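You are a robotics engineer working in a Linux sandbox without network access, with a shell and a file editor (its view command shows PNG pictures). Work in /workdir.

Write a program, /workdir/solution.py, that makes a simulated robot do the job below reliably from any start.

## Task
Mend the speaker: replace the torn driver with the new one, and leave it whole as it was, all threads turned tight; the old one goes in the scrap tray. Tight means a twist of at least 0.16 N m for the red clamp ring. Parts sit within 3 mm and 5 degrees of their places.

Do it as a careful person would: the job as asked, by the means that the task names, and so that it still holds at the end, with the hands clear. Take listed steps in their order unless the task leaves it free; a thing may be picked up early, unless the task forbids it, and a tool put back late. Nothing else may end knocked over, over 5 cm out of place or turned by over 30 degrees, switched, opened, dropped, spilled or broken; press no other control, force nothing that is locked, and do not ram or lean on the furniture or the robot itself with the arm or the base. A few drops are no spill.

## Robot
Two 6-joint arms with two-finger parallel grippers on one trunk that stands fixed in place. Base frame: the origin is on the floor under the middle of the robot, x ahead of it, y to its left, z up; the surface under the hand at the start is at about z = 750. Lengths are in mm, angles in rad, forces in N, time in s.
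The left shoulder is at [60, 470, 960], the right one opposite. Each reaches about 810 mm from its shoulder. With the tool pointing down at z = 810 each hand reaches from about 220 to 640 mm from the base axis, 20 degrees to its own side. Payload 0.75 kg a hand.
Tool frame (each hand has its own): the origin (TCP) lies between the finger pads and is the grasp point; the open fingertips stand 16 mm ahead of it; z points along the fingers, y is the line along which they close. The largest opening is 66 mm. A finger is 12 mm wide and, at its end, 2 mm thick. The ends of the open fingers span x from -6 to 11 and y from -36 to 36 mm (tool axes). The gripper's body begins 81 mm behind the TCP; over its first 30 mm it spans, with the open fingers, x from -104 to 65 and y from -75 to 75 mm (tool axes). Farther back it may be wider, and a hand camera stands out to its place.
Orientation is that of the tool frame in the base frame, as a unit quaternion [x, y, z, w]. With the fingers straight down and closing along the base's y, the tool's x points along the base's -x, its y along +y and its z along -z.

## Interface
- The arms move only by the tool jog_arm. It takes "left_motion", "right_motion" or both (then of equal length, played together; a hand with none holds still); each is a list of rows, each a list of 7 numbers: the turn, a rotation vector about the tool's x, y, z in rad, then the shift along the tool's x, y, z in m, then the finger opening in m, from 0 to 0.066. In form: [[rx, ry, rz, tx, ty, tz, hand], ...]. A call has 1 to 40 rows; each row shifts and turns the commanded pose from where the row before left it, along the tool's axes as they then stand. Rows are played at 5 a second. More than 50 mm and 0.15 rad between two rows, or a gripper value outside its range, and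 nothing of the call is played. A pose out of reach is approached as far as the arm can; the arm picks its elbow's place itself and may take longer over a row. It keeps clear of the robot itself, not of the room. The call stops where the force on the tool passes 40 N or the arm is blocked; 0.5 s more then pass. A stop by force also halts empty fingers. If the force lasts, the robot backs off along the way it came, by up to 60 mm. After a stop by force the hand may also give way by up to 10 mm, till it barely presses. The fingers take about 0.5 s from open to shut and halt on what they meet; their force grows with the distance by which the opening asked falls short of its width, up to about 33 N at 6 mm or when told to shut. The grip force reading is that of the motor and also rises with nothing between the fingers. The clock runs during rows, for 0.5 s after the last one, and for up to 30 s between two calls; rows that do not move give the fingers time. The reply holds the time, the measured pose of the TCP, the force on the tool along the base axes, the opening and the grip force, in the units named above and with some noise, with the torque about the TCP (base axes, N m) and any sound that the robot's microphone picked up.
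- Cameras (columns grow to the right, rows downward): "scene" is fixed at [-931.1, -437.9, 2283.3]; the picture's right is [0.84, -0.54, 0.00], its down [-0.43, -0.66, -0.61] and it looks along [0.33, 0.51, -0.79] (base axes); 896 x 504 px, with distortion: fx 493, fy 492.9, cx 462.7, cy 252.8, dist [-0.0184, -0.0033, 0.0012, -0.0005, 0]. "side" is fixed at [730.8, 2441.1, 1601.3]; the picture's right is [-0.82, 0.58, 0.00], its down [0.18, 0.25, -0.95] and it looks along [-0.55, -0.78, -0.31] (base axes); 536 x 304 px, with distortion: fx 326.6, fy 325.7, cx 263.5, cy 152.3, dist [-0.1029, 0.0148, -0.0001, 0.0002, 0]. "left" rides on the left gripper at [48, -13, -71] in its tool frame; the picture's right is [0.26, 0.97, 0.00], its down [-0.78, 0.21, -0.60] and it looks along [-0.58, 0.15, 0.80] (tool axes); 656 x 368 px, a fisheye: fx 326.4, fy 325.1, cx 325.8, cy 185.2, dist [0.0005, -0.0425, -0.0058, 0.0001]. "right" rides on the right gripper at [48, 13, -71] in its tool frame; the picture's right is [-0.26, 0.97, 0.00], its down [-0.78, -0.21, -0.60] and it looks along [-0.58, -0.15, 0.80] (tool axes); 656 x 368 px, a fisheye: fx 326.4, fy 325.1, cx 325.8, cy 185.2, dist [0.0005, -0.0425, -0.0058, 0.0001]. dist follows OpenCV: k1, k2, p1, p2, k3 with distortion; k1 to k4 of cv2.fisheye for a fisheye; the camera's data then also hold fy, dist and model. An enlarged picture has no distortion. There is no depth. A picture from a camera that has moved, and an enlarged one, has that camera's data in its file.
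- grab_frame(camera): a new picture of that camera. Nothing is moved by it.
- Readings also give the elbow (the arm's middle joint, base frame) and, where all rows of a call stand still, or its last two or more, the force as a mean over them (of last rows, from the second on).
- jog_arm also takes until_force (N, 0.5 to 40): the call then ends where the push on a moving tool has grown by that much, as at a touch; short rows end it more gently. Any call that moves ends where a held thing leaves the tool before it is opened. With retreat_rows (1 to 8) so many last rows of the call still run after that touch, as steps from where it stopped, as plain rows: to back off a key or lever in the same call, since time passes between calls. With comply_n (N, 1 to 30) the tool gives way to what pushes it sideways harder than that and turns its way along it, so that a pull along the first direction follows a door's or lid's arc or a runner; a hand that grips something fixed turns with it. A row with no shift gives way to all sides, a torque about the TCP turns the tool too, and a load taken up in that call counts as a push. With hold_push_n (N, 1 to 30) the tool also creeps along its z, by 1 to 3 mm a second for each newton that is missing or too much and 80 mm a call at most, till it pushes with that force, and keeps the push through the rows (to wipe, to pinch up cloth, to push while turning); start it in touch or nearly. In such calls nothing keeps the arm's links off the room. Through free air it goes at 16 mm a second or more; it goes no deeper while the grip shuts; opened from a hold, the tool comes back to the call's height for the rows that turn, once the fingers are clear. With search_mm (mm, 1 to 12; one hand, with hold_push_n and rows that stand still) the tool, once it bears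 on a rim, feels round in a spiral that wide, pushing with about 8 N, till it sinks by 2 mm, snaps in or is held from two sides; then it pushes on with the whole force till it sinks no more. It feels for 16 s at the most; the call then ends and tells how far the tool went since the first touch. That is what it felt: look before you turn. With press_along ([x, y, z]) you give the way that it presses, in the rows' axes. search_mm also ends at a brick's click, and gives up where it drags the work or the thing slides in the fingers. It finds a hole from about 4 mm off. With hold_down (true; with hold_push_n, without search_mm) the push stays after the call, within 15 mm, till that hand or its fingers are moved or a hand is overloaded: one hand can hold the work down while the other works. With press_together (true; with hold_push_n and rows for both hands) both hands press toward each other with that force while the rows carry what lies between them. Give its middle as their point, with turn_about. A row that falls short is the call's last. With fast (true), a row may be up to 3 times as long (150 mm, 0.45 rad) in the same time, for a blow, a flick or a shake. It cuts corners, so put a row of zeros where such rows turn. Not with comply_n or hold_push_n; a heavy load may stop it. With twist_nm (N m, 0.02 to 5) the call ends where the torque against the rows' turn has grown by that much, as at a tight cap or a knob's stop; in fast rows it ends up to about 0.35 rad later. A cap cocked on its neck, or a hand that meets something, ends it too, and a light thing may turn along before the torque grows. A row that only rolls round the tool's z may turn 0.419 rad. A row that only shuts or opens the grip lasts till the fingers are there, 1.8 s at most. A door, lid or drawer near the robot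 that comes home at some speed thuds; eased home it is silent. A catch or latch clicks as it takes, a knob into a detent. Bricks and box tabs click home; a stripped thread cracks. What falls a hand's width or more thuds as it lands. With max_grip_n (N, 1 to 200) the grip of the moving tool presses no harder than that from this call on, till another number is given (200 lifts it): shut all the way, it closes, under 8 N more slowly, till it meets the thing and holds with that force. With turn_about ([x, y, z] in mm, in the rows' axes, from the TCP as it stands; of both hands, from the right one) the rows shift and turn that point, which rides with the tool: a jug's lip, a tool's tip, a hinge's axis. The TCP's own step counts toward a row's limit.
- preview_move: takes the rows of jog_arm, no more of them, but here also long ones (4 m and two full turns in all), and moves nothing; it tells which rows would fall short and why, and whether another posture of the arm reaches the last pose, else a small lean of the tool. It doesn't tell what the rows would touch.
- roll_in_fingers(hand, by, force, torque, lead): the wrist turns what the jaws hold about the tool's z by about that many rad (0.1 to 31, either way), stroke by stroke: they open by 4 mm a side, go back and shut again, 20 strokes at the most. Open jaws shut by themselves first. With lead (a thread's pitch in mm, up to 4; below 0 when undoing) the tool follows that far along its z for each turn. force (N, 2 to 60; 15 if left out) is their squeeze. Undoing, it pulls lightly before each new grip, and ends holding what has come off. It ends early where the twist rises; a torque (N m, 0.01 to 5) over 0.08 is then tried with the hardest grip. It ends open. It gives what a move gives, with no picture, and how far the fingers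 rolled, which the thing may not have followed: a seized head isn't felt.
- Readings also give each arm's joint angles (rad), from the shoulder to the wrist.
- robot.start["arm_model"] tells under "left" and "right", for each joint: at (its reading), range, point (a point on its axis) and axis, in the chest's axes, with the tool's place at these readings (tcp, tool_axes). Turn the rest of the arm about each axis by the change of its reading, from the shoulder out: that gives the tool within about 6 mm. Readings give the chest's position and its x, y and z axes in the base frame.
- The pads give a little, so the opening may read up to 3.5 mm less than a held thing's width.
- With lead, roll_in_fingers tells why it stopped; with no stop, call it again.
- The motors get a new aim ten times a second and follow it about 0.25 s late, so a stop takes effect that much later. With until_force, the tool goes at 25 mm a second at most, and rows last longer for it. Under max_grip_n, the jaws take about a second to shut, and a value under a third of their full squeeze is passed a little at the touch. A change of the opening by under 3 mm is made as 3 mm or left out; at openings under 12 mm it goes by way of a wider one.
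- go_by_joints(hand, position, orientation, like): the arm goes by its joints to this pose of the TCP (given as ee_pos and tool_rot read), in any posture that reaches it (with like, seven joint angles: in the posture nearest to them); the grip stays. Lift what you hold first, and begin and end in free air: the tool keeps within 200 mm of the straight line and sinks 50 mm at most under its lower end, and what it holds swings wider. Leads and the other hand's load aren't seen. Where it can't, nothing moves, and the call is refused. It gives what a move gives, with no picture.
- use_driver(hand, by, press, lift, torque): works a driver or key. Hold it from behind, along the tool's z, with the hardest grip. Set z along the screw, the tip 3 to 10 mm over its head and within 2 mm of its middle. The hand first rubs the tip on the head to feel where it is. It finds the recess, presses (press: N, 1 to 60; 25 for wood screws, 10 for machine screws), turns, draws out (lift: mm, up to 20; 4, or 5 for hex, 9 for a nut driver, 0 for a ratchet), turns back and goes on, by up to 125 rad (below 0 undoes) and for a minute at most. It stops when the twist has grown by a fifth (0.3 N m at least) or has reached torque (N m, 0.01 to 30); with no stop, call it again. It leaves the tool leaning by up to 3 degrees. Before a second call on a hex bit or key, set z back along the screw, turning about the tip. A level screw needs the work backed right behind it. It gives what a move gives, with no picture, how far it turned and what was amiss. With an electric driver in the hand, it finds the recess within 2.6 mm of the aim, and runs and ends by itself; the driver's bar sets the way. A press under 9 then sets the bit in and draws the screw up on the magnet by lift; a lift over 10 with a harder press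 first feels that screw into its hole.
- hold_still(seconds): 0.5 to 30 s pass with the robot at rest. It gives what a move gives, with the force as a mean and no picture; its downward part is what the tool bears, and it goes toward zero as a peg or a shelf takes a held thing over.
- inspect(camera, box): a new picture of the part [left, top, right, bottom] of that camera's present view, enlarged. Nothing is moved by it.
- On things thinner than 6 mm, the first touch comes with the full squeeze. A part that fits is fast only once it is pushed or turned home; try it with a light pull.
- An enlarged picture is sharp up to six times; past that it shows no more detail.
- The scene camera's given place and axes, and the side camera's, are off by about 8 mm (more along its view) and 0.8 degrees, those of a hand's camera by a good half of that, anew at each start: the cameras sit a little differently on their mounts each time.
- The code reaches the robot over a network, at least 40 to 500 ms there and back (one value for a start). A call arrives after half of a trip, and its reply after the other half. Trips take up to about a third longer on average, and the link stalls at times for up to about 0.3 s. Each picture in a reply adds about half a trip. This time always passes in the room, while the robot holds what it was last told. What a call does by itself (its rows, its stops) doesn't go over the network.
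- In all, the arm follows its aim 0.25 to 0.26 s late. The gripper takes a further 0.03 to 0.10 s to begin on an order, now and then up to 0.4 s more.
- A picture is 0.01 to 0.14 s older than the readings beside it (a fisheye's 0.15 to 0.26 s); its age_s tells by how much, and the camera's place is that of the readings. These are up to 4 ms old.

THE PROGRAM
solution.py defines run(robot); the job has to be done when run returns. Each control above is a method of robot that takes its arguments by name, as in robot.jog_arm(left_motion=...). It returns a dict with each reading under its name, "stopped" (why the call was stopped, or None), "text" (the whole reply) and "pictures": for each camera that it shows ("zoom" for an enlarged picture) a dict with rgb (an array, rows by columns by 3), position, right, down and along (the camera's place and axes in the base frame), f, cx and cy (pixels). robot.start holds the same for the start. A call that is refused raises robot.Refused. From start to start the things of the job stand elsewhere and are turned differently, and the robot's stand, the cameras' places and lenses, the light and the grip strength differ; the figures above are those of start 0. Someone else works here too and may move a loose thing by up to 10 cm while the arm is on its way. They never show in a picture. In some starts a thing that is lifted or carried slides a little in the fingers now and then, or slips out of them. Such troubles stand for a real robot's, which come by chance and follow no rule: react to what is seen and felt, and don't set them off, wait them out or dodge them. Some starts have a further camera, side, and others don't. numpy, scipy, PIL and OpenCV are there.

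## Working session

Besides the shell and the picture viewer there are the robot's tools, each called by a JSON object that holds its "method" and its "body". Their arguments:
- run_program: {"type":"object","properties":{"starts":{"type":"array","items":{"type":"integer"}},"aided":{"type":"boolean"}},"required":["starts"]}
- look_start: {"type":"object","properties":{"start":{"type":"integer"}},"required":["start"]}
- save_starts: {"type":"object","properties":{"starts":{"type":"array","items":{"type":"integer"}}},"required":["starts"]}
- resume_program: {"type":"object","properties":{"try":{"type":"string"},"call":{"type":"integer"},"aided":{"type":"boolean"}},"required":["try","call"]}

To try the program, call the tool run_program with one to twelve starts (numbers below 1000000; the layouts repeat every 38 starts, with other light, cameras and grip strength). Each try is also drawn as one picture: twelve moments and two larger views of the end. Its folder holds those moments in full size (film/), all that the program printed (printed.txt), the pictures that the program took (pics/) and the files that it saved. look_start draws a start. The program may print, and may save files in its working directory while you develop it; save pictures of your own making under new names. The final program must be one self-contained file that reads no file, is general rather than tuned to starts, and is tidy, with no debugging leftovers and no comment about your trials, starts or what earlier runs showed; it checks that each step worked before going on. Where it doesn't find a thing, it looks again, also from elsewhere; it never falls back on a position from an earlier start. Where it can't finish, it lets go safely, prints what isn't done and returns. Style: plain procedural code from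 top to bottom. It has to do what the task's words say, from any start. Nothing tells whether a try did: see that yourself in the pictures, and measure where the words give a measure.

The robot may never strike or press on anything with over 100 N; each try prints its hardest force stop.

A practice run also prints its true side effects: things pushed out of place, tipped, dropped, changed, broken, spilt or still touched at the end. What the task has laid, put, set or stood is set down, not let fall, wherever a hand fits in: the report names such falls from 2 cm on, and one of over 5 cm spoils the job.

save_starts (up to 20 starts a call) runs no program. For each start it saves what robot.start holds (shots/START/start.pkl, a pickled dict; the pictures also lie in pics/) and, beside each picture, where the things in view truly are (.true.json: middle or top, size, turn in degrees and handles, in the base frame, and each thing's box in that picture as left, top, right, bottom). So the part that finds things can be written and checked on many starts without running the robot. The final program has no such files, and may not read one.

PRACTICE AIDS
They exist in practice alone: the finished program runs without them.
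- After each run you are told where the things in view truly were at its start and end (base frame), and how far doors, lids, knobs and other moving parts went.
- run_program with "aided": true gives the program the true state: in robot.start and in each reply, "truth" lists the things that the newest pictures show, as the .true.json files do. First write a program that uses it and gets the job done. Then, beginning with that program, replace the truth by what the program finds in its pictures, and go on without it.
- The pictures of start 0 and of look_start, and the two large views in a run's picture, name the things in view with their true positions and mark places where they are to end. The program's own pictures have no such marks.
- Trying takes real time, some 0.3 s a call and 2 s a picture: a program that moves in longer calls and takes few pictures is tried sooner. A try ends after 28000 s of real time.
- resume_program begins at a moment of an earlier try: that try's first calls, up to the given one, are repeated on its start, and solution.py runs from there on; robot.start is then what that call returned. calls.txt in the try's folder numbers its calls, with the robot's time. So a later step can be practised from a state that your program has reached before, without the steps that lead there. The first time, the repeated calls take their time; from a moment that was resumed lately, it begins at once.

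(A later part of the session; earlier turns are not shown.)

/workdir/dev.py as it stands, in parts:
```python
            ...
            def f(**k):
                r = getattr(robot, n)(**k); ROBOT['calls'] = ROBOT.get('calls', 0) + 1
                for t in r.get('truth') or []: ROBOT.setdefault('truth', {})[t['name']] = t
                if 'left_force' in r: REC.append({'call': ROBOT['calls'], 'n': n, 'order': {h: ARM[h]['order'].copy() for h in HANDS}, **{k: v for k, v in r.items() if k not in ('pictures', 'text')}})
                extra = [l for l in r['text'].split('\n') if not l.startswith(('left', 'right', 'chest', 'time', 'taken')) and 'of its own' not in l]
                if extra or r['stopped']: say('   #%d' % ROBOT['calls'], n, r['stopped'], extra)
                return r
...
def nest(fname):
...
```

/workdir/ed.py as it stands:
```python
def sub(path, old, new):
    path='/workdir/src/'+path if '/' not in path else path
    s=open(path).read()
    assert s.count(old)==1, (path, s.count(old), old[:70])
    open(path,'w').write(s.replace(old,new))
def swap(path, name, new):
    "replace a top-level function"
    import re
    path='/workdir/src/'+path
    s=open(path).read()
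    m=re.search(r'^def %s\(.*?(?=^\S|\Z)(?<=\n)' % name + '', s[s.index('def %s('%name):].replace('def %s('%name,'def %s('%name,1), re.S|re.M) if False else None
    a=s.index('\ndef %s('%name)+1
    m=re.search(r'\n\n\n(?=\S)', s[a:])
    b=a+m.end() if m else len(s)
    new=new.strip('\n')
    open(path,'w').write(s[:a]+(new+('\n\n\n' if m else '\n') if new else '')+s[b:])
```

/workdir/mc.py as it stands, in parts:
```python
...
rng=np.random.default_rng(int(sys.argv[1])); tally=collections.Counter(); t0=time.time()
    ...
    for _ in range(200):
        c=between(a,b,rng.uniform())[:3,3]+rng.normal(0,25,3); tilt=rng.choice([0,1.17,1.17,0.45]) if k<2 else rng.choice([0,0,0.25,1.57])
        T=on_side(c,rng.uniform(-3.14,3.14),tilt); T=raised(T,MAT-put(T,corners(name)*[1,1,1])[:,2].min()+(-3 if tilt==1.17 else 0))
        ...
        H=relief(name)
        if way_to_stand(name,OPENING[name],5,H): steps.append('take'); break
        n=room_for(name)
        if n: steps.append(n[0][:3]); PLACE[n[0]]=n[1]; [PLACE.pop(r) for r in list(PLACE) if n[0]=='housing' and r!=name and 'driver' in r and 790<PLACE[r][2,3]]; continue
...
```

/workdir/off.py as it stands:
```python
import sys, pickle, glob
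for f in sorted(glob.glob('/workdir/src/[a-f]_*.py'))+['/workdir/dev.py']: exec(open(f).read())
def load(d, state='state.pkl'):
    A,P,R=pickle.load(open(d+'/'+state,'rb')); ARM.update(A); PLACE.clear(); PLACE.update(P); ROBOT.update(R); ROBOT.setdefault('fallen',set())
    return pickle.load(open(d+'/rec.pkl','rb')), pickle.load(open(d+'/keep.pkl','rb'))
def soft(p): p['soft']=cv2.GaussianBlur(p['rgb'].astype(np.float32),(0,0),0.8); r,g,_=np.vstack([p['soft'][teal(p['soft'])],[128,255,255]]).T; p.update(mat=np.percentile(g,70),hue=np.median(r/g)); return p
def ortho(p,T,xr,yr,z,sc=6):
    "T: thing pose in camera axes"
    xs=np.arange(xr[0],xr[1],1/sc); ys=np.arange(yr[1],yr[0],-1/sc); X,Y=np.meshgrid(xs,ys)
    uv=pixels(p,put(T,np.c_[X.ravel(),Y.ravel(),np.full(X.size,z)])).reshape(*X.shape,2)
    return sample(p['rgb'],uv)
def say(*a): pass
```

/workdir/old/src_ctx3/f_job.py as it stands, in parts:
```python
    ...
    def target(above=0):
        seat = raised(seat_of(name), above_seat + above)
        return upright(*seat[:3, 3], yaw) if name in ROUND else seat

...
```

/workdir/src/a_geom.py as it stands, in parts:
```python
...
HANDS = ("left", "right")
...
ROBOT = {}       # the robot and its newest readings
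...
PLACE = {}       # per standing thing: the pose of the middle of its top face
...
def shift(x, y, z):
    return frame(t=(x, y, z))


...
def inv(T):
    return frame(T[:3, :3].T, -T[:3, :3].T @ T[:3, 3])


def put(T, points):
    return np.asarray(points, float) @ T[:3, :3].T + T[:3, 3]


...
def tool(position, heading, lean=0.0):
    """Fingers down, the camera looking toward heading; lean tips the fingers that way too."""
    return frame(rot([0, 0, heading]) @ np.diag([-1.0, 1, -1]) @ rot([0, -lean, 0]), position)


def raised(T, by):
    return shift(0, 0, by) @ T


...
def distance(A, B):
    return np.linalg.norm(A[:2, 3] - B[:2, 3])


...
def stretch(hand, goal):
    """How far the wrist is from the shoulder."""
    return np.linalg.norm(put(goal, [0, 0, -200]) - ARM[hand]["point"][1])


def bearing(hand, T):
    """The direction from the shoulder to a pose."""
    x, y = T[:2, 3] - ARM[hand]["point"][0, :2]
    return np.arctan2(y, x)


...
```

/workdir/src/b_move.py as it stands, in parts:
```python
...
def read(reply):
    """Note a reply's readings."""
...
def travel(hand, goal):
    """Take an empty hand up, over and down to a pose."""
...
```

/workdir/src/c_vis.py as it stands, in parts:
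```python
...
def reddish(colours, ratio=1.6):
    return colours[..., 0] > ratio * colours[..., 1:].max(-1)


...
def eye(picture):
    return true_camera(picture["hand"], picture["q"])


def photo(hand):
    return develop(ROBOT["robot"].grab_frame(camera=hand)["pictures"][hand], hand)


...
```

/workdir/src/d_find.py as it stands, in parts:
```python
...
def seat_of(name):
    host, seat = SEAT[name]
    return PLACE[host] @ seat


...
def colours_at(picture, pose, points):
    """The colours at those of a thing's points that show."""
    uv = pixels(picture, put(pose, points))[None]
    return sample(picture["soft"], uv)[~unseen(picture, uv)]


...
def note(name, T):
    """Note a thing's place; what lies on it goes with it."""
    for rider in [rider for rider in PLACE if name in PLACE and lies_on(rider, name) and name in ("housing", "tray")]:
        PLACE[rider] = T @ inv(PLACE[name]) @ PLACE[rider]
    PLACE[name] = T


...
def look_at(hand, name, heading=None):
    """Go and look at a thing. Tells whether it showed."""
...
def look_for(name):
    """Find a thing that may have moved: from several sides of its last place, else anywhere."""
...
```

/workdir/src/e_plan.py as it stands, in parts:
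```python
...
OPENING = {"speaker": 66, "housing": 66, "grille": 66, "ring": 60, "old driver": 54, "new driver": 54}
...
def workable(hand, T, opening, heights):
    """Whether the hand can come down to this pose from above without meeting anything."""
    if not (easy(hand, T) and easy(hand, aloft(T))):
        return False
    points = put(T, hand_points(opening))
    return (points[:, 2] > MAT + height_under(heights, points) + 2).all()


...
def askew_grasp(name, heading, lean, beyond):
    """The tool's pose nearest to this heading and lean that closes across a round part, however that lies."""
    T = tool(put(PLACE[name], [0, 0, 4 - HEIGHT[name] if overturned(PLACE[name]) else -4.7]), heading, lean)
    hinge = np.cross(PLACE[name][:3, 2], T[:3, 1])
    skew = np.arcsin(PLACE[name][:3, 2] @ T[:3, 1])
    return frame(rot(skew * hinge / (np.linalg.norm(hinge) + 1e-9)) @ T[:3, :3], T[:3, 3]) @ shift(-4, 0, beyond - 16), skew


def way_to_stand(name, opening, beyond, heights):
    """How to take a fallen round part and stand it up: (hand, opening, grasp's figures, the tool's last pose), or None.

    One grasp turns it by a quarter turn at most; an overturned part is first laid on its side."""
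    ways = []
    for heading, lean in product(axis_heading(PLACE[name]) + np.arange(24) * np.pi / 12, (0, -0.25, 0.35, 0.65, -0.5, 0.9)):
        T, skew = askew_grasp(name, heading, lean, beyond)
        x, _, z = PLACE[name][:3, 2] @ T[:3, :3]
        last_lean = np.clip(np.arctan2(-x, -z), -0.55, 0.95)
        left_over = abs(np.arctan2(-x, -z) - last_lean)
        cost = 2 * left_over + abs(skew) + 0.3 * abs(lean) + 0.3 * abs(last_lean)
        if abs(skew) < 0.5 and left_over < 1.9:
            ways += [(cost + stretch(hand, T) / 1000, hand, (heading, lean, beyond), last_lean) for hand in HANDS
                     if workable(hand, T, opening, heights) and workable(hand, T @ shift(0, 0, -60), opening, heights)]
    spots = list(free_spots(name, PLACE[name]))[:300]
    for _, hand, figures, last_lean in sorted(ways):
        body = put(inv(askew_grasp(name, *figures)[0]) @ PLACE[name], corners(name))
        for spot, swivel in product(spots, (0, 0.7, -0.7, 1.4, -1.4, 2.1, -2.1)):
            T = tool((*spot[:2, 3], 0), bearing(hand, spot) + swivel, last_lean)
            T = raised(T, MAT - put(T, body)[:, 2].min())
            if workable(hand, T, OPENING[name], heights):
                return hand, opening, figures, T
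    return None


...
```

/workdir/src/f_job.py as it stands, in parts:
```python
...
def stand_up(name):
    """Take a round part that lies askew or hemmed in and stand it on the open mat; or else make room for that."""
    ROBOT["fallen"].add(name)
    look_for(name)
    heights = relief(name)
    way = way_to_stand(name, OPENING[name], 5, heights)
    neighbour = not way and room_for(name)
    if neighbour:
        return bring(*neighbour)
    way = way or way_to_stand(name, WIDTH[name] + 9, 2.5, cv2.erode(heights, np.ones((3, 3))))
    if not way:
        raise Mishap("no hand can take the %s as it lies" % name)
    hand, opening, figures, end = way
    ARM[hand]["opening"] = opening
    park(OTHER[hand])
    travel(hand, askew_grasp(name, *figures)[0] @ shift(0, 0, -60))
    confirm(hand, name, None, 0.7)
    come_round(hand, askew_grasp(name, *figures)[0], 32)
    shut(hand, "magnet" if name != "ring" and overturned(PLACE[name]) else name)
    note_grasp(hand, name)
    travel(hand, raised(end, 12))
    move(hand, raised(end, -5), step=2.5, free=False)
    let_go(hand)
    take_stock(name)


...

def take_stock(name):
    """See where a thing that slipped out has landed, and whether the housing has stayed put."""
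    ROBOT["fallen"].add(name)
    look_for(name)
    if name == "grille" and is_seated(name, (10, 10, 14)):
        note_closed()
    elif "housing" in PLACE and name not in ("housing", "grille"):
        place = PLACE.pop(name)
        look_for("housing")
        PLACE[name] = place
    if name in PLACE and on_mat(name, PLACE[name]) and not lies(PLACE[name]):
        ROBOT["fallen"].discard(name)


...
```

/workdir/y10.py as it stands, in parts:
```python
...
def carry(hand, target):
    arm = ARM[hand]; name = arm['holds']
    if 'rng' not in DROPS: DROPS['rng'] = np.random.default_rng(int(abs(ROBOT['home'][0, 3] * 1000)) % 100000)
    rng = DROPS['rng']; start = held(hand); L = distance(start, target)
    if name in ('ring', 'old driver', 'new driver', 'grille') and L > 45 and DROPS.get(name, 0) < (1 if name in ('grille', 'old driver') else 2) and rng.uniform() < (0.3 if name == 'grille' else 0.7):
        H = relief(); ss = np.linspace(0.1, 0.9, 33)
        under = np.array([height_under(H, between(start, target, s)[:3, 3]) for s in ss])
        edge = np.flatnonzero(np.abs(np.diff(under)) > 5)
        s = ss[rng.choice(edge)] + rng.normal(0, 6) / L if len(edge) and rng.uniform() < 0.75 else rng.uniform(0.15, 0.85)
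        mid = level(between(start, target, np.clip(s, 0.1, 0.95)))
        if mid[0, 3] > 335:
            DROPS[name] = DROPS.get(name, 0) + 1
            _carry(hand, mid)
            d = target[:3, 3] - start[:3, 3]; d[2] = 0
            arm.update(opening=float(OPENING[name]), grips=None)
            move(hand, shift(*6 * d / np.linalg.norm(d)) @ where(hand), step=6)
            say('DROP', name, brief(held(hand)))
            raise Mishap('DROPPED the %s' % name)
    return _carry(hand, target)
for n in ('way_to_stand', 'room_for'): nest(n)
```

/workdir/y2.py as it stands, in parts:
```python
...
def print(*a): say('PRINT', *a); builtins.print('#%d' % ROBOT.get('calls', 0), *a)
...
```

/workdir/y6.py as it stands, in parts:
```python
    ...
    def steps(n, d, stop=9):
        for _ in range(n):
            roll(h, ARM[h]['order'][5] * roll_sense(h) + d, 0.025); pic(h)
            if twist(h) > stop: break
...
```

```bash
cd /workdir; python - <<'E'
from ed import *
sub('e_plan.py','(0, -0.25, 0.35, 0.65, -0.5, 0.9))','(0, -0.2, 0.35, -0.38, 0.65, -0.55, 0.85))')
sub('./mc.py',"tilt=rng.choice([0,1.17,1.17,0.45]) if k<2 else rng.choice([0,0,0.25,1.57])","tilt=rng.choice([np.pi,np.pi,1.17]) if k<2 else rng.choice([np.pi,1.57])")
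sub('./mc.py',"        if way_to_stand(name,OPENING[name],5,H): steps.append('take'); break\n","        w=way_to_stand(name,OPENING[name],5,H)\n        if w: steps.append('take'); tally['lean %.2f t%.1f'%(w[2][1],tilt)]+=1; break\n")
E
(timeout 300 python mc.py 1 200 > /tmp/a.txt 2>&1 &  timeout 300 python mc.py 2 200 > /tmp/b.txt 2>&1; wait); cat /tmp/a.txt /tmp/b.txt
```

```text
036_start35 ring [487.0 -188.6 780.0 y-65] tilt 1.57 ['FAIL'] tray [423.2 -207.2 780.4 y-90]
034_start18 old driver [436.1 74.8 757.0 y148] tilt 3.14 ['rin', 'FAIL'] tray [417.2 -212.3 779.0 y-90]
036_start25 old driver [401.5 -206.4 779.9 y-21] tilt 1.17 ['FAIL'] tray [399.6 -269.1 779.0 y-90]
036_start35 old driver [362.6 -151.9 779.9 y84] tilt 1.17 ['hou', 'FAIL'] tray [419.2 -206.4 779.0 y-89]
036_start35 old driver [397.8 -136.8 779.9 y178] tilt 1.17 ['gri', 'hou', 'FAIL'] tray [419.2 -206.4 779.0 y-89]
036_start33 old driver [373.2 -232.2 779.9 y171] tilt 1.17 ['FAIL'] tray [404.6 -304.7 779.0 y-90]
036_start27 old driver [386.0 -153.9 779.9 y-177] tilt 1.17 ['hou', 'FAIL'] tray [405.5 -220.2 779.0 y-90]
034_start22 old driver [414.0 -155.2 779.9 y-39] tilt 1.17 ['hou', 'gri', 'FAIL'] tray [423.3 -216.4 779.0 y-90]
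034_start24 old driver [346.2 -107.4 779.9 y102] tilt 1.17 ['rin', 'FAIL'] tray [429.2 -309.2 779.0 y-89]
{'lean -0.55 t3.1': 290, 'take': 417, 'lean -0.20 t1.2': 25, 'hou take': 51, 'lean -0.20 t1.6': 11, 'gri take': 9, 'lean -0.38 t1.6': 5, 'lean 0.65 t1.2': 20, 'lean -0.38 t1.2': 37, 'lean 0.85 t1.2': 18, 'lean -0.55 t1.2': 5, 'lean -0.55 t1.6': 38, 'lean 0.35 t1.6': 10, 'lean 0.35 t1.2': 7, 'hou gri take': 5, 'FAIL': 3, 'hou gri tight': 1, 'gri tight': 6, 'lean -0.38 t3.1': 11, 'rin FAIL': 2, 'lean 0.00 t1.2': 6, 'tight': 5, 'lean 0.00 t1.6': 5, 'new take': 2, 'hou rin take': 3, 'rin take': 1, 'lean 0.85 t3.1': 3, 'hou FAIL': 2, 'gri hou FAIL': 1, 'gri rin take': 1, 'hou gri FAIL': 1, 'gri hou take': 2}
034_start23 ring [345.0 -97.5 780.0 y40] tilt 1.57 ['FAIL'] tray [410.8 -224.5 780.4 y-89]
034_start20 ring [461.9 -161.5 780.0 y-100] tilt 1.57 ['gri', 'FAIL'] tray [400.9 -205.9 781.3 y-89]
036_start27 old driver [408.5 -72.4 779.9 y-109] tilt 1.17 ['gri', 'FAIL'] tray [405.5 -220.2 779.0 y-90]
034_start22 ring [493.5 -191.9 780.0 y107] tilt 1.57 ['FAIL'] tray [424.7 -214.7 778.9 y-90]
036_start26 ring [432.4 69.9 780.0 y93] tilt 1.57 ['FAIL'] tray [420.9 -217.5 781.7 y-91]
036_start27 old driver [460.1 -235.5 779.9 y-105] tilt 1.17 ['FAIL'] tray [405.5 -220.2 779.0 y-90]
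034_start9 new driver [385.2 86.2 779.9 y23] tilt 1.17 ['FAIL'] tray [416.0 -217.6 780.9 y-88]
034_start22 old driver [359.7 -214.1 779.9 y-80] tilt 1.17 ['FAIL'] tray [423.3 -216.4 779.0 y-90]
036_start33 ring [344.9 -146.7 780.0 y-109] tilt 1.57 ['FAIL'] tray [406.1 -302.8 780.5 y-90]
034_start18 ring [437.5 57.5 780.0 y-85] tilt 1.57 ['FAIL'] tray [417.2 -212.7 779.5 y-90]
034_start23 old driver [443.0 -69.0 779.9 y104] tilt 1.17 ['gri', 'FAIL'] tray [410.9 -226.7 779.0 y-89]
034_start17 ring [406.2 -137.0 780.0 y7] tilt 1.57 ['hou', 'gri', 'FAIL'] tray [416.8 -209.3 780.3 y-89]
034_start9 new driver [374.3 92.3 779.9 y-84] tilt 1.17 ['rin', 'FAIL'] tray [416.0 -217.6 780.9 y-88]
034_start17 old driver [402.5 -141.2 779.9 y13] tilt 1.17 ['hou', 'gri', 'FAIL'] tray [415.9 -211.0 779.0 y-89]
036_start33 ring [345.9 -133.6 780.0 y-58] tilt 1.57 ['FAIL'] tray [406.1 -302.8 780.5 y-90]
{'lean -0.38 t1.2': 24, 'take': 316, 'lean -0.55 t3.1': 230, 'hou take': 38, 'lean -0.55 t1.6': 28, 'lean 0.65 t1.2': 12, 'hou tight': 1, 'lean 0.00 t1.2': 4, 'tight': 6, 'lean 0.35 t1.2': 10, 'gri hou tight': 2, 'lean -0.20 t1.6': 12, 'lean -0.20 t1.2': 11, 'FAIL': 9, 'lean 0.65 t1.6': 1, 'hou gri take': 9, 'lean 0.35 t1.6': 5, 'lean -0.38 t3.1': 13, 'gri hou take': 2, 'lean 0.00 t1.6': 6, 'gri FAIL': 3, 'rin take': 2, 'lean 0.85 t1.2': 15, 'rin hou take': 1, 'gri take': 15, 'lean -0.55 t1.2': 5, 'gri tight': 2, 'lean -0.38 t1.6': 5, 'hou gri FAIL': 2, 'rin FAIL': 1, 'lean 0.85 t3.1': 2, 'hou rin tight': 1}
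```

```bash
cd /workdir; python - <<'E'
from ed import *
sub('e_plan.py','''                     if workable(hand, T, opening, heights) and workable(hand, T @ shift(0, 0, -60), opening, heights)]
''','''                     if workable(hand, T, opening, heights) and workable(hand, lookout(T), opening, heights)]
''')
sub('e_plan.py','def way_to_stand(','''def lookout(T):
    """A pose short of a grasp from which the camera sees what is to be taken."""
    return raised(T, 60) if T[2, 0] > 0 else T @ shift(0, 0, -60)


def way_to_stand(''')
sub('f_job.py','travel(hand, askew_grasp(name, *figures)[0] @ shift(0, 0, -60))','travel(hand, lookout(askew_grasp(name, *figures)[0]))')
E
python -c "
exec(open('off.py').read())
print(tool((0,0,0),0,-0.5)[:3,:3], tool((0,0,0),0,0.5)[2,0])"
(timeout 300 python mc.py 1 200 > /tmp/a.txt 2>&1 &  timeout 300 python mc.py 2 200 > /tmp/b.txt 2>&1; wait); cat /tmp/a.txt /tmp/b.txt | cut -c1-700
```

```text
[[-0.88  0.   -0.48]
 [ 0.    1.    0.  ]
 [ 0.48  0.   -0.88]] -0.479425538604203
036_start35 ring [487.0 -188.6 780.0 y-65] tilt 1.57 ['FAIL'] tray [423.2 -207.2 780.4 y-90]
036_start25 old driver [401.5 -206.4 779.9 y-21] tilt 1.17 ['FAIL'] tray [399.6 -269.1 779.0 y-90]
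036_start35 old driver [362.6 -151.9 779.9 y84] tilt 1.17 ['hou', 'FAIL'] tray [419.2 -206.4 779.0 y-89]
036_start35 old driver [397.8 -136.8 779.9 y178] tilt 1.17 ['gri', 'hou', 'FAIL'] tray [419.2 -206.4 779.0 y-89]
036_start33 old driver [373.2 -232.2 779.9 y171] tilt 1.17 ['FAIL'] tray [404.6 -304.7 779.0 y-90]
036_start27 old driver [386.0 -153.9 779.9 y-177] tilt 1.17 ['hou', 'FAIL'] tray [405.5 -220.2 779.0 y-90]
034_start22 old driver [414.0 -155.2 779.9 y-39] tilt 1.17 ['hou', 'gri', 'FAIL'] tray [423.3 -216.4 779.0 y-90]
034_start24 old driver [346.2 -107.4 779.9 y102] tilt 1.17 ['rin', 'FAIL'] tray [429.2 -309.2 779.0 y-89]
034_start23 old driver [355.7 -194.9 779.9 y60] tilt 1.17 ['rin', 'FAIL'] tray [410.9 -226.7 779.0 y-89]
036_start33 ring [359.0 -144.1 780.0 y-45] tilt 1.57 ['FAIL'] tray [406.1 -302.8 780.5 y-90]
{'lean -0.55 t3.1': 341, 'take': 498, 'lean -0.38 t1.2': 50, 'hou take': 55, 'lean -0.38 t3.1': 16, 'lean -0.20 t1.6': 13, 'gri take': 12, 'lean -0.38 t1.6': 5, 'lean -0.55 t1.6': 48, 'lean 0.65 t1.2': 25, 'lean 0.85 t1.2': 21, 'lean -0.55 t1.2': 6, 'lean -0.20 t1.2': 22, 'lean 0.35 t1.6': 13, 'lean 0.35 t1.2': 8, 'hou gri take': 7, 'FAIL': 4, 'gri tight': 5, 'rin tight': 1, 'lean 0.00 t1.2': 6, 'tight': 6, 'lean 0.00 t1.6': 5, 'new take': 2, 'hou rin take': 3, 'rin take': 1, 'lean 0.85 t3.1': 3, 'hou FAIL': 2, 'gri hou FAIL': 1, 'hou gri FAIL': 1, 'gri hou take': 4, 'rin FAIL': 2}
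034_start23 ring [345.0 -97.5 780.0 y40] tilt 1.57 ['FAIL'] tray [410.8 -224.5 780.4 y-89]
034_start20 ring [461.9 -161.5 780.0 y-100] tilt 1.57 ['gri', 'FAIL'] tray [400.9 -205.9 781.3 y-89]
036_start27 old driver [408.5 -72.4 779.9 y-109] tilt 1.17 ['gri', 'FAIL'] tray [405.5 -220.2 779.0 y-90]
034_start22 ring [493.5 -191.9 780.0 y107] tilt 1.57 ['FAIL'] tray [424.7 -214.7 778.9 y-90]
036_start26 ring [432.4 69.9 780.0 y93] tilt 1.57 ['FAIL'] tray [420.9 -217.5 781.7 y-91]
036_start27 old driver [460.1 -235.5 779.9 y-105] tilt 1.17 ['FAIL'] tray [405.5 -220.2 779.0 y-90]
034_start9 new driver [385.2 86.2 779.9 y23] tilt 1.17 ['FAIL'] tray [416.0 -217.6 780.9 y-88]
034_start22 old driver [359.7 -214.1 779.9 y-80] tilt 1.17 ['FAIL'] tray [423.3 -216.4 779.0 y-90]
036_start33 ring [344.9 -146.7 780.0 y-109] tilt 1.57 ['FAIL'] tray [406.1 -302.8 780.5 y-90]
034_start18 ring [437.5 57.5 780.0 y-85] tilt 1.57 ['FAIL'] tray [417.2 -212.7 779.5 y-90]
034_start23 old driver [443.0 -69.0 779.9 y104] tilt 1.17 ['gri', 'FAIL'] tray [410.9 -226.7 779.0 y-89]
034_start17 ring [406.2 -137.0 780.0 y7] tilt 1.57 ['hou', 'gri', 'FAIL'] tray [416.8 -209.3 780.3 y-89]
034_start9 new driver [374.3 92.3 779.9 y-84] tilt 1.17 ['rin', 'FAIL'] tray [416.0 -217.6 780.9 y-88]
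034_start17 old driver [402.5 -141.2 779.9 y13] tilt 1.17 ['hou', 'gri', 'FAIL'] tray [415.9 -211.0 779.0 y-89]
036_start33 ring [345.9 -133.6 780.0 y-58] tilt 1.57 ['FAIL'] tray [406.1 -302.8 780.5 y-90]
036_start27 ring [343.3 -189.6 780.0 y-66] tilt 1.57 ['hou', 'FAIL'] tray [406.5 -222.4 781.0 y-90]
{'lean -0.38 t1.2': 32, 'take': 366, 'lean -0.55 t3.1': 254, 'lean -0.38 t3.1': 21, 'lean -0.55 t1.6': 32, 'lean 0.65 t1.2': 14, 'hou tight': 1, 'hou take': 37, 'lean 0.00 t1.2': 4, 'tight': 5, 'lean 0.35 t1.2': 10, 'gri hou tight': 2, 'lean -0.20 t1.6': 13, 'lean -0.20 t1.2': 15, 'FAIL': 9, 'lean 0.65 t1.6': 1, 'hou gri take': 9, 'lean 0.35 t1.6': 6, 'gri hou take': 3, 'lean 0.00 t1.6': 6, 'gri FAIL': 3, 'rin take': 3, 'lean 0.85 t1.2': 17, 'rin hou take': 1, 'gri take': 15, 'lean -0.38 t1.6': 4, 'lean -0.55 t1.2': 6, 'gri tight': 3, 'hou gri FAIL': 2, 'rin FAIL': 1, 'hou rin tight': 1, 'hou FAIL': 1, 'new take': 1}
```

```bash
cd /workdir; cat > d1.py <<'E'
exec(open('/workdir/off.py').read())
floor = np.mgrid[-38:39:3, -28:29:3, -8:-7].reshape(3, -1).T
for d in sorted(glob.glob('runs/036_start*'))+['runs/037_start2','runs/037_start5']:
    R,K=load(d); out=[]
    for i,p in enumerate(K):
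        for n,r in p.get('dets',[]):
            if n=='tray' and r is not None and 170<np.linalg.norm(r[0][:3,3])<260:
                p=soft(p); c=colours_at(p,r[0],floor); t=p['truth']['torn driver']['centre'] if 'torn driver' in p['truth'] else [0,0,0]
                out.append('%s %.2f/%.2f/%.2f(%.1f)'%('IN' if t[2]==773 else 'no',*[(~reddish(c,k)).sum()/len(floor) for k in (1.2,1.4,1.6)],len(c)/len(floor)))
    print(d[5:],out)
E
timeout 300 python d1.py
```

```text
036_start16 ['no 0.00/0.00/0.00(1.0)', 'IN 0.27/0.28/0.31(1.0)']
036_start25 ['no 0.00/0.00/0.01(1.0)', 'IN 0.27/0.29/0.32(1.0)']
036_start26 ['no 0.00/0.00/0.00(1.0)', 'no 0.00/0.00/0.00(1.0)', 'no 0.00/0.00/0.00(1.0)', 'IN 0.26/0.28/0.29(1.0)']
036_start27 ['no 0.00/0.00/0.00(1.0)', 'IN 0.27/0.29/0.30(1.0)']
036_start28 []
036_start29 ['no 0.00/0.00/0.00(1.0)', 'IN 0.26/0.28/0.29(1.0)']
036_start30 ['no 0.00/0.00/0.00(1.0)']
036_start31 ['no 0.00/0.00/0.00(1.0)', 'no 0.00/0.00/0.00(1.0)', 'no 0.00/0.00/0.00(1.0)', 'IN 0.27/0.28/0.30(1.0)', 'IN 0.27/0.28/0.30(1.0)', 'IN 0.26/0.29/0.30(1.0)', 'IN 0.27/0.28/0.30(1.0)', 'IN 0.26/0.28/0.30(1.0)', 'IN 0.27/0.28/0.30(1.0)', 'IN 0.26/0.28/0.30(1.0)', 'IN 0.27/0.29/0.30(1.0)', 'IN 0.26/0.28/0.30(1.0)', 'IN 0.27/0.28/0.30(1.0)']
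036_start32 ['no 0.00/0.00/0.00(1.0)', 'IN 0.27/0.28/0.30(1.0)']
036_start33 ['no 0.00/0.00/0.00(1.0)', 'IN 0.26/0.28/0.29(1.0)']
036_start34 ['no 0.00/0.00/0.00(1.0)', 'IN 0.24/0.29/0.30(1.0)']
036_start35 ['no 0.00/0.00/0.01(1.0)', 'IN 0.27/0.29/0.35(1.0)']
037_start2 ['no 0.00/0.00/0.00(1.0)', 'no 0.00/0.00/0.00(1.0)', 'no 0.00/0.00/0.00(1.0)', 'no 0.00/0.00/0.00(1.0)', 'no 0.00/0.00/0.00(1.0)', 'IN 0.27/0.30/0.30(1.0)']
037_start5 ['no 0.00/0.00/0.00(1.0)', 'no 0.00/0.00/0.00(1.0)', 'IN 0.25/0.27/0.29(1.0)', 'IN 0.24/0.27/0.29(1.0)', 'IN 0.25/0.27/0.29(1.0)', 'IN 0.25/0.27/0.29(1.0)', 'IN 0.25/0.27/0.28(1.0)', 'IN 0.25/0.27/0.28(1.0)', 'IN 0.25/0.27/0.29(1.0)', 'IN 0.25/0.27/0.29(1.0)', 'IN 0.24/0.27/0.29(1.0)', 'IN 0.25/0.27/0.28(1.0)']
```

```bash
cd /workdir; python - <<'E'
from ed import *
sub('f_job.py','''def take_stock(name):
    """See where a thing that slipped out has landed, and whether the housing has stayed put."""
    ROBOT["fallen"].add(name)
''','''def tray_filled():
    """See whether something covers part of the tray's floor."""
    hand = nearer_hand(PLACE["tray"])
    look_for("tray")
    picture, floor = photo(hand), np.mgrid[-38:39:3, -28:29:3, -8:-7].reshape(3, -1).T
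    return (~reddish(colours_at(picture, inv(eye(picture)) @ PLACE["tray"], floor), 1.3)).sum() > 0.13 * len(floor)


def take_stock(name):
    """See where a thing that slipped out has landed, and whether the housing has stayed put."""
    if name == "old driver" and distance(PLACE[name], PLACE["tray"]) < 110 and tray_filled():
        return note(name, seat_of(name))
    ROBOT["fallen"].add(name)
''')
E
grep -n "stretch(hand" src/*.py
```

```text
src/a_geom.py:181:def stretch(hand, goal):
src/a_geom.py:194:    length = stretch(hand, goal)
src/d_find.py:447:        near, far = sorted(HANDS, key=lambda hand: stretch(hand, PLACE[name]))
src/d_find.py:486:    for hand in sorted(HANDS, key=lambda hand: stretch(hand, PLACE["speaker"])):
src/e_plan.py:103:    hands = sorted(HANDS, key=lambda hand: stretch(hand, tool(target[:3, 3], 0)))
src/e_plan.py:171:        return max(stretch(hand, tool((*put(speaker, [x, 0, 0])[:2], TRAVEL), 0)) for x in (0, BOSS))
src/e_plan.py:189:        if all(workable(hand, T, 66, heights) and stretch(hand, T) < REACH - spare
src/e_plan.py:256:            ways += [(cost + stretch(hand, T) / 1000, hand, (heading, lean, beyond), last_lean) for hand in HANDS
```

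```bash
cd /workdir; python - <<'E'
from ed import *
sub('a_geom.py','def bearing(hand, T):','''def nearest_first(T):
    """The hands, the one on this pose's side first."""
    return HANDS if T[1, 3] > 0 else HANDS[::-1]


def bearing(hand, T):''')
sub('d_find.py','near, far = sorted(HANDS, key=lambda hand: stretch(hand, PLACE[name]))','near, far = nearest_first(PLACE[name])')
sub('d_find.py','sorted(HANDS, key=lambda hand: stretch(hand, PLACE["speaker"]))','nearest_first(PLACE["speaker"])')
sub('e_plan.py','''    hands = sorted(HANDS, key=lambda hand: stretch(hand, tool(target[:3, 3], 0)))
    for along, lean, hand in product(alongs, leans, hands):''','''    for along, lean, hand in product(alongs, leans, nearest_first(target)):''')
sub('f_job.py','''    hand = nearer_hand(PLACE["tray"])
    look_for("tray")
''','''    hand = nearest_first(PLACE["tray"])[0]
    if not look_at(hand, "tray"):
        return False
''')
sub('./y10.py',"name in ('ring', 'old driver', 'new driver', 'grille') and","name in ('ring', 'old driver', 'new driver') and")
sub('./y10.py',"for n in ('way_to_stand', 'room_for'): nest(n)","for n in ('way_to_stand', 'room_for', 'tray_filled'): nest(n)")
E
timeout 500 python falltest.py 0 1 2 3 > /tmp/a.txt 2>&1 & timeout 500 python falltest.py 4 5 6 > /tmp/b.txt 2>&1; wait; cat /tmp/a.txt /tmp/b.txt; ./build.sh y2.py y10.py; python -c "import solution"
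```

```text
031_start10 24 10.2s 51(160):0.73 e2 t23 h51 | 53(384):0.92 e12 t59 h125 | 54(179):0.75 e2 t22 h49 | 55(196):- | 57(178):0.72 e2 t23 h50 | 59(384):1.00 e235 t13 h150 | 60(122):0.87 e2 t24 h51
031_start7 67 10.0s 64(172):0.99 e2 t65 h161 | 65(410):- | 66(377):0.75 e5 t63 h159 | 69(385):- | 71(280):0.95 e3 t64 h159 | 73(370):- | 74(281):0.80 e6 t65 h162 | 76(383):- | 77(271):- | 80(283):0.86 e5 t66 h161
033_start7 67 12.2s 9(180):0.87 e3 t70 h15 | 10(268):- | 11(181):0.84 e2 t71 h16 | 12(151):0.91 e2 t66 h17 | 13(177):0.81 e2 t64 h17 | 15(179):0.80 e3 t71 h15 | 16(151):0.88 e2 t65 h17
033_start7 67 13.4s 38(185):0.97 e1 t66 h94 | 39(260):- | 40(181):0.90 e3 t67 h94 | 41(146):0.94 e1 t65 h94
034_start21 67 10.9s 73(169):0.99 e3 t65 h77 | 74(203):0.98 e3 t65 h77 | 75(172):0.95 e3 t66 h77 | 76(173):0.91 e4 t67 h76
036_start30 82 9.8s 51(167):0.79 e5 t77 h59 | 52(514):- | 53(484):- | 54(478):- | 55(365):0.70 e7 t77 h59 | 56(339):- | 58(374):0.72 e6 t80 h61 | 61(269):0.75 e3 t83 h58 | 62(306):- | 63(285):- | 64(391):-
036_start34 27 10.7s 65(191):0.81 e2 t26 h31 | 66(393):- | 67(354):0.78 e7 t25 h32 | 68(324):- | 70(468):- | 71(454):- | 72(288):0.83 e4 t26 h32 | 73(325):0.97 e8 t25 h34 | 74(184):0.91 e1 t26 h32 | 75(224):0.85 e3 t27 h30 | 76(223):0.84 e4 t26 h31 | 77(180):0.86 e1 t26 h30 | 78(390):- | 79(130):0.84 e1 t27 h30 | 80(223):0.86 e4 t26 h31 | 81(265):- | 82(164):0.92 e2 t27 h31 | 83(182):0.90 e2 t26 h32 | 84(394):- | 85(184):0.87 e2 t26 h32
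```

{"method": "run_program", "body": {"starts": [37,3,4,0,2,36,6,7,8,9], "aided": true}}

```text
start 37: the program ran to its end; ended at 1216 s after 577 calls; force stops 0; side effects: none; picture: runs/038_start37/film.png
truly, at the start (base frame, mm): black speaker housing middle [449.0, 26.0, 777.0], turned -96.0 degrees; new driver middle [476.0, 163.0, 769.0], turned -149.0 degrees; grey speaker grille middle [449.0, 26.0, 800.0], turned -96.0 degrees; scrap top [404.0, -218.0, 761.0], turned -92.0 degrees; scrap tray middle [404.0, -218.0, 768.0], turned -92.0 degrees; teal kit board middle [440.0, -9.0, 758.0], turned -92.0 degrees
truly, at the end (base frame, mm): black speaker housing middle [448.0, 24.0, 777.0], turned -96.0 degrees; grey speaker grille middle [448.0, 24.0, 800.0], turned -96.0 degrees; torn driver middle [405.0, -217.0, 773.0], turned -130.0 degrees; scrap top [404.0, -218.0, 761.0], turned -92.0 degrees; scrap tray middle [404.0, -218.0, 768.0], turned -92.0 degrees; teal kit board middle [440.0, -9.0, 758.0], turned -92.0 degrees; yellow cloth middle [704.0, 422.0, 772.0], its own corners [[594.0, 391.0, 751.0], [718.0, 385.0, 751.0], [748.0, 502.0, 751.0], [675.0, 368.0, 772.0]], 18% lying open
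truly, parts that move: spares box lid flap turns from 90 (shut) to 0 (open) degrees: 0 at the start, 0 to 0 on the way, 0 at the end; spares box lid turns from 90 (shut) to 0 (open) degrees: -0 at the start, -0 to -0 on the way, -0 at the end
#182 Once more: DROPPED the ring
#204 Once more: DROPPED the old driver
#273 Once more: DROPPED the new driver
#296 Once more: DROPPED the new driver
#410 Once more: DROPPED the ring
#577 The speaker is mended.

start 3: the program ran to its end; ended at 556 s after 255 calls; force stops 0; side effects: none; picture: runs/038_start3/film.png
truly, at the start (base frame, mm): black speaker housing middle [444.0, 24.0, 777.0], turned -120.0 degrees; new driver middle [394.0, 208.0, 769.0], turned -117.0 degrees; grey speaker grille middle [444.0, 24.0, 800.0], turned -120.0 degrees; scrap top [402.0, -221.0, 761.0], turned -90.0 degrees; teal kit board middle [433.0, -11.0, 758.0], turned -90.0 degrees; scrap tray middle [402.0, -221.0, 768.0], turned -90.0 degrees
truly, at the end (base frame, mm): black speaker housing middle [340.0, 46.0, 777.0], turned -94.0 degrees; new driver middle [394.0, 208.0, 769.0], turned -117.0 degrees; red clamp ring middle [416.0, 69.0, 766.0], turned -20.0 degrees; grey speaker grille middle [527.0, -21.0, 770.0], turned -94.0 degrees; torn driver middle [398.0, -220.0, 773.0], turned -115.0 degrees; scrap top [394.0, -223.0, 761.0], turned -85.0 degrees; scrap tray middle [394.0, -223.0, 768.0], turned -85.0 degrees; teal kit board middle [433.0, -11.0, 758.0], turned -90.0 degrees; leaflet middle [735.0, -13.0, 883.0], turned -88.0 degrees; spares box lid flap middle [577.0, 45.0, 531.0], turned to 0.0 degrees (shut 90.0, open 0.0); spares box lid middle [661.0, 45.0, 531.0], turned to -0.0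 degrees (shut 90.0, open 0.0); yellow cloth middle [704.0, 422.0, 772.0], its own corners [[594.0, 391.0, 751.0], [717.0, 386.0, 751.0], [748.0, 503.0, 751.0], [675.0, 368.0, 772.0]], 18% lying open
truly, parts that move: spares box lid flap turns from 90 (shut) to 0 (open) degrees: 0 at the start, 0 to 0 on the way, 0 at the end; spares box lid turns from 90 (shut) to 0 (open) degrees: -0 at the start, -0 to -0 on the way, -0 at the end
#176 Once more: DROPPED the ring
#197 Once more: DROPPED the old driver
#253 Stopped: row 1 steps farther than a row can; nothing moved. Not done: put the new driver in, screw the clamp ring tight, press the grille on, put the speaker back, clear the hands.
#253 The hands are not clear: row 1 steps farther than a row can; nothing moved.

start 4: the program ran to its end; ended at 956 s after 453 calls; force stops 0; side effects: none; picture: runs/038_start4/film.png
truly, at the start (base frame, mm): black speaker housing middle [360.0, -32.0, 777.0], turned -134.0 degrees; new driver middle [318.0, 93.0, 769.0], turned -72.0 degrees; grey speaker grille middle [360.0, -32.0, 800.0], turned -134.0 degrees; scrap top [408.0, -219.0, 761.0], turned -90.0 degrees; teal kit board middle [438.0, -9.0, 758.0], turned -90.0 degrees; scrap tray middle [408.0, -219.0, 768.0], turned -90.0 degrees; leaflet middle [742.0, -4.0, 883.0], turned -89.0 degrees
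truly, at the end (base frame, mm): black speaker housing middle [361.0, -30.0, 777.0], turned -134.0 degrees; new driver middle [377.0, -14.0, 794.0], turned -119.0 degrees; red clamp ring middle [376.0, -14.0, 800.0], turned -127.0 degrees; grey speaker grille middle [361.0, -30.0, 800.0], turned -134.0 degrees; torn driver middle [409.0, -218.0, 773.0], turned -112.0 degrees; scrap top [408.0, -219.0, 761.0], turned -90.0 degrees; scrap tray middle [408.0, -219.0, 768.0], turned -90.0 degrees; teal kit board middle [438.0, -9.0, 758.0], turned -90.0 degrees; yellow cloth middle [704.0, 422.0, 772.0], its own corners [[594.0, 391.0, 751.0], [718.0, 385.0, 751.0], [748.0, 502.0, 751.0], [675.0, 368.0, 772.0]], 18% lying open
#195 Once more: DROPPED the old driver
#242 Once more: DROPPED the new driver
#262 Once more: the new driver slipped out of the fingers
#453 The speaker is mended.

start 0: the program ran to its end; ended at 873 s after 446 calls; force stops 0; side effects: none; picture: runs/038_start0/film.png
truly, at the start (base frame, mm): black speaker housing middle [356.0, 71.0, 777.0], turned -88.0 degrees; new driver middle [371.0, -64.0, 769.0], turned -63.0 degrees; grey speaker grille middle [356.0, 71.0, 800.0], turned -88.0 degrees; scrap top [418.0, -215.0, 761.0], turned -90.0 degrees; teal kit board middle [448.0, -5.0, 758.0], turned -90.0 degrees; scrap tray middle [418.0, -215.0, 768.0], turned -90.0 degrees
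truly, at the end (base frame, mm): black speaker housing middle [344.0, 72.0, 777.0], turned -94.0 degrees; grey speaker grille middle [344.0, 72.0, 800.0], turned -93.0 degrees; torn driver middle [420.0, -212.0, 773.0], turned -81.0 degrees; scrap top [418.0, -215.0, 761.0], turned -90.0 degrees; scrap tray middle [418.0, -215.0, 768.0], turned -90.0 degrees; teal kit board middle [448.0, -5.0, 758.0], turned -90.0 degrees; yellow cloth middle [704.0, 422.0, 772.0], its own corners [[594.0, 391.0, 751.0], [717.0, 386.0, 751.0], [748.0, 503.0, 751.0], [675.0, 368.0, 772.0]], 18% lying open
#54 Once more: the fingers came down on something
#172 Once more: DROPPED the old driver
#446 The speaker is mended.

start 2: the program ran to its end; ended at 1095 s after 561 calls; force stops 0; side effects: none; picture: runs/038_start2/film.png
truly, at the start (base frame, mm): black speaker housing middle [510.0, 167.0, 777.0], turned -112.0 degrees; new driver middle [377.0, 69.0, 769.0], turned -83.0 degrees; grey speaker grille middle [510.0, 167.0, 800.0], turned -112.0 degrees; scrap top [419.0, -207.0, 761.0], turned -88.0 degrees; teal kit board middle [443.0, 4.0, 758.0], turned -88.0 degrees; scrap tray middle [419.0, -207.0, 768.0], turned -88.0 degrees; leaflet middle [727.0, -7.0, 883.0], turned -89.0 degrees
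truly, at the end (base frame, mm): black speaker housing middle [510.0, 164.0, 777.0], turned -113.0 degrees; grey speaker grille middle [510.0, 164.0, 800.0], turned -113.0 degrees; torn driver middle [418.0, -205.0, 773.0], turned -106.0 degrees; scrap top [419.0, -206.0, 761.0], turned -88.0 degrees; scrap tray middle [419.0, -206.0, 768.0], turned -88.0 degrees; teal kit board middle [443.0, 4.0, 758.0], turned -88.0 degrees; yellow cloth middle [704.0, 422.0, 772.0], its own corners [[594.0, 391.0, 751.0], [718.0, 385.0, 751.0], [748.0, 502.0, 751.0], [675.0, 368.0, 772.0]], 18% lying open
#103 Once more: the fingers came down on something
#198 Once more: DROPPED the ring
#243 Once more: DROPPED the ring
#295 Once more: DROPPED the new driver
#321 Once more: DROPPED the new driver
#366 Once more: the new driver slipped out of the fingers
#561 The speaker is mended.

start 36: the program ran to its end; ended at 1104 s after 501 calls; force stops 0; side effects: none; picture: runs/038_start36/film.png
truly, at the start (base frame, mm): black speaker housing middle [515.0, 106.0, 777.0], turned -109.0 degrees; new driver middle [348.0, 209.0, 769.0], turned -157.0 degrees; grey speaker grille middle [515.0, 106.0, 800.0], turned -109.0 degrees; scrap top [418.0, -215.0, 761.0], turned -90.0 degrees; teal kit board middle [448.0, -5.0, 758.0], turned -90.0 degrees; scrap tray middle [418.0, -215.0, 768.0], turned -90.0 degrees; leaflet middle [732.0, -5.0, 883.0], turned -89.0 degrees
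truly, at the end (base frame, mm): black speaker housing middle [356.0, -72.0, 777.0], turned -90.0 degrees; new driver middle [357.0, -50.0, 794.0], turned 158.0 degrees; red clamp ring middle [390.0, 66.0, 766.0], turned -17.0 degrees; grey speaker grille middle [526.0, 168.0, 770.0], turned -91.0 degrees; torn driver middle [420.0, -213.0, 773.0], turned -100.0 degrees; scrap top [418.0, -215.0, 761.0], turned -90.0 degrees; scrap tray middle [418.0, -215.0, 768.0], turned -90.0 degrees; teal kit board middle [448.0, -5.0, 758.0], turned -90.0 degrees; yellow cloth middle [704.0, 422.0, 772.0], its own corners [[594.0, 391.0, 751.0], [717.0, 386.0, 751.0], [748.0, 503.0, 751.0], [675.0, 368.0, 772.0]], 18% lying open
truly, parts that move: spares box lid flap turns from 90 (shut) to 0 (open) degrees: 0 at the start, 0 to 0 on the way, 0 at the end; spares box lid turns from 90 (shut) to 0 (open) degrees: -0 at the start, -0 to -0 on the way, -0 at the end
#187 Once more: DROPPED the ring
#206 Once more: the old driver slipped out of the fingers
#275 Once more: DROPPED the new driver
#321 Once more: DROPPED the new driver
#433 Once more: no hand can take the ring as it lies
#440 Once more: no hand can take the ring as it lies
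#447 Once more: no hand can take the ring as it lies
#454 Once more: no hand can take the ring as it lies
#461 Once more: no hand can take the ring as it lies
#468 Once more: no hand can take the ring as it lies
#475 Once more: no hand can take the ring as it lies
#482 Once more: no hand can take the ring as it lies
#489 Once more: no hand can take the ring as it lies
#496 Once more: no hand can take the ring as it lies
#496 Stopped: ten attempts have failed. Not done: screw the clamp ring tight, press the grille on, put the speaker back, clear the hands.

start 6: the program ran to its end; ended at 1618 s after 716 calls; force stops 0; side effects: none; picture: runs/038_start6/film.png
truly, at the start (base frame, mm): black speaker housing middle [407.0, -76.0, 777.0], turned -43.0 degrees; new driver middle [361.0, 41.0, 769.0], turned 99.0 degrees; grey speaker grille middle [407.0, -76.0, 800.0], turned -43.0 degrees; scrap top [418.0, -315.0, 761.0], turned -90.0 degrees; teal kit board middle [448.0, -105.0, 758.0], turned -90.0 degrees; scrap tray middle [418.0, -315.0, 768.0], turned -90.0 degrees; leaflet middle [730.0, -97.0, 883.0], turned -87.0 degrees
truly, at the end (base frame, mm): black speaker housing middle [406.0, -79.0, 777.0], turned -43.0 degrees; grey speaker grille middle [406.0, -79.0, 800.0], turned -43.0 degrees; torn driver middle [418.0, -314.0, 773.0], turned -68.0 degrees; scrap top [418.0, -315.0, 761.0], turned -90.0 degrees; scrap tray middle [418.0, -315.0, 768.0], turned -90.0 degrees; teal kit board middle [448.0, -105.0, 758.0], turned -90.0 degrees; yellow cloth middle [704.0, 322.0, 772.0], its own corners [[594.0, 291.0, 751.0], [718.0, 285.0, 751.0], [748.0, 402.0, 751.0], [675.0, 268.0, 772.0]], 18% lying open
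#197 Once more: DROPPED the old driver
#268 Once more: DROPPED the new driver
#286 Once more: the fingers came down on something
#302 Once more: the fingers came down on something
#316 Once more: the fingers came down on something
#330 Once more: the fingers came down on something
#344 Once more: the fingers came down on something
#358 Once more: the fingers came down on something
#428 Once more: DROPPED the new driver
#478 Once more: DROPPED the ring
#524 Once more: DROPPED the ring
#716 The speaker is mended.

start 7: the program ran to its end; ended at 999 s after 476 calls; force stops 0; side effects: none; picture: runs/038_start7/film.png
truly, at the start (base frame, mm): black speaker housing middle [403.0, -94.0, 777.0], turned -144.0 degrees; new driver middle [320.0, 116.0, 769.0], turned -33.0 degrees; grey speaker grille middle [403.0, -94.0, 800.0], turned -144.0 degrees; scrap top [412.0, -223.0, 761.0], turned -89.0 degrees; teal kit board middle [440.0, -13.0, 758.0], turned -89.0 degrees; scrap tray middle [412.0, -223.0, 768.0], turned -89.0 degrees; leaflet middle [726.0, -6.0, 883.0], turned -90.0 degrees
truly, at the end (base frame, mm): black speaker housing middle [354.0, -71.0, 777.0], turned -90.0 degrees; new driver middle [354.0, -49.0, 794.0], turned -44.0 degrees; red clamp ring middle [455.0, -27.0, 766.0], turned -5.0 degrees; grey speaker grille middle [497.0, 186.0, 770.0], turned -83.0 degrees; torn driver middle [415.0, -221.0, 773.0], turned 126.0 degrees; scrap top [413.0, -223.0, 761.0], turned -89.0 degrees; scrap tray middle [413.0, -223.0, 768.0], turned -89.0 degrees; teal kit board middle [440.0, -13.0, 758.0], turned -89.0 degrees; yellow cloth middle [704.0, 422.0, 772.0], its own corners [[594.0, 391.0, 751.0], [718.0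, 385.0, 751.0], [748.0, 502.0, 751.0], [675.0, 368.0, 772.0]], 18% lying open
#187 Once more: DROPPED the ring
#211 Once more: DROPPED the old driver
#360 Once more: DROPPED the ring
#415 Once more: no hand can take the ring as it lies
#422 Once more: no hand can take the ring as it lies
#429 Once more: no hand can take the ring as it lies
#436 Once more: no hand can take the ring as it lies
#443 Once more: no hand can take the ring as it lies
#450 Once more: no hand can take the ring as it lies
#457 Once more: no hand can take the ring as it lies
#464 Once more: no hand can take the ring as it lies
#471 Once more: no hand can take the ring as it lies
#471 Stopped: ten attempts have failed. Not done: screw the clamp ring tight, press the grille on, put the speaker back, clear the hands.

start 8: the program ran to its end; ended at 696 s after 304 calls; force stops 0; side effects: none; picture: runs/038_start8/film.png
truly, at the start (base frame, mm): black speaker housing middle [450.0, -74.0, 777.0], turned -118.0 degrees; new driver middle [352.0, 62.0, 769.0], turned 94.0 degrees; grey speaker grille middle [450.0, -74.0, 800.0], turned -118.0 degrees; scrap top [418.0, -215.0, 761.0], turned -90.0 degrees; teal kit board middle [448.0, -5.0, 758.0], turned -90.0 degrees; scrap tray middle [418.0, -215.0, 768.0], turned -90.0 degrees; leaflet middle [738.0, -5.0, 883.0], turned -90.0 degrees
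truly, at the end (base frame, mm): black speaker housing middle [371.0, -71.0, 777.0], turned -88.0 degrees; new driver middle [352.0, 62.0, 769.0], turned 94.0 degrees; red clamp ring middle [426.0, -58.0, 781.0], turned -78.0 degrees; grey speaker grille middle [469.0, -70.0, 770.0], turned -85.0 degrees; scrap top [419.0, -221.0, 761.0], turned -89.0 degrees; scrap tray middle [419.0, -221.0, 768.0], turned -89.0 degrees; teal kit board middle [448.0, -5.0, 758.0], turned -90.0 degrees; yellow cloth middle [704.0, 422.0, 772.0], its own corners [[594.0, 391.0, 751.0], [718.0, 385.0, 751.0], [748.0, 502.0, 751.0], [675.0, 368.0, 772.0]], 18% lying open
#195 Once more: DROPPED the ring
#220 Once more: DROPPED the old driver
#234 Once more: no hand can take the old driver as it lies
#241 Once more: no hand can take the old driver as it lies
#248 Once more: no hand can take the old driver as it lies
#258 Once more: the old driver is not where it was
#268 Once more: the old driver is not where it was
#275 Once more: no hand can take the old driver as it lies
#282 Once more: no hand can take the old driver as it lies
#292 Once more: the old driver is not where it was
#299 Once more: no hand can take the old driver as it lies
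#299 Stopped: ten attempts have failed. Not done: put the torn driver in the scrap tray, put the new driver in, screw the clamp ring tight, press the grille on, put the speaker back, clear the hands.

start 9: the program ran to its end; ended at 2096 s after 826 calls; force stops 0; side effects: none; picture: runs/038_start9/film.png
truly, at the start (base frame, mm): black speaker housing middle [512.0, 148.0, 777.0], turned -114.0 degrees; new driver middle [337.0, 94.0, 769.0], turned -32.0 degrees; grey speaker grille middle [512.0, 148.0, 800.0], turned -114.0 degrees; scrap top [418.0, -215.0, 761.0], turned -90.0 degrees; scrap tray middle [418.0, -215.0, 768.0], turned -90.0 degrees; teal kit board middle [448.0, -5.0, 758.0], turned -90.0 degrees; leaflet middle [737.0, -18.0, 883.0], turned -93.0 degrees
truly, at the end (base frame, mm): black speaker housing middle [361.0, 54.0, 777.0], turned -88.0 degrees; new driver middle [360.0, 76.0, 794.0], turned -26.0 degrees; red clamp ring middle [539.0, -189.0, 766.0], turned 68.0 degrees; grey speaker grille middle [471.0, -75.0, 770.0], turned -87.0 degrees; torn driver middle [419.0, -214.0, 773.0], turned -74.0 degrees; scrap top [418.0, -215.0, 761.0], turned -90.0 degrees; scrap tray middle [418.0, -215.0, 768.0], turned -90.0 degrees; teal kit board middle [448.0, -5.0, 758.0], turned -90.0 degrees; yellow cloth middle [704.0, 422.0, 772.0], its own corners [[594.0, 391.0, 751.0], [718.0, 385.0, 751.0], [748.0, 502.0, 751.0], [675.0, 368.0, 772.0]], 18% lying open
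#171 Once more: DROPPED the ring
#194 Once more: DROPPED the old driver
#297 Once more: DROPPED the new driver
#363 Once more: DROPPED the new driver
#404 Once more: the new driver slipped out of the fingers
#504 Once more: no hand can bring the ring to its place
#539 Once more: no hand can bring the ring to its place
#576 Once more: no hand can bring the ring to its place
#611 Once more: no hand can bring the ring to its place
#646 Once more: no hand can bring the ring to its place
#681 Once more: no hand can bring the ring to its place
#716 Once more: no hand can bring the ring to its place
#751 Once more: no hand can bring the ring to its place
#786 Once more: no hand can bring the ring to its place
#821 Once more: no hand can bring the ring to its place
#821 Stopped: ten attempts have failed. Not done: screw the clamp ring tight, press the grille on, put the speaker back, clear the hands.
```

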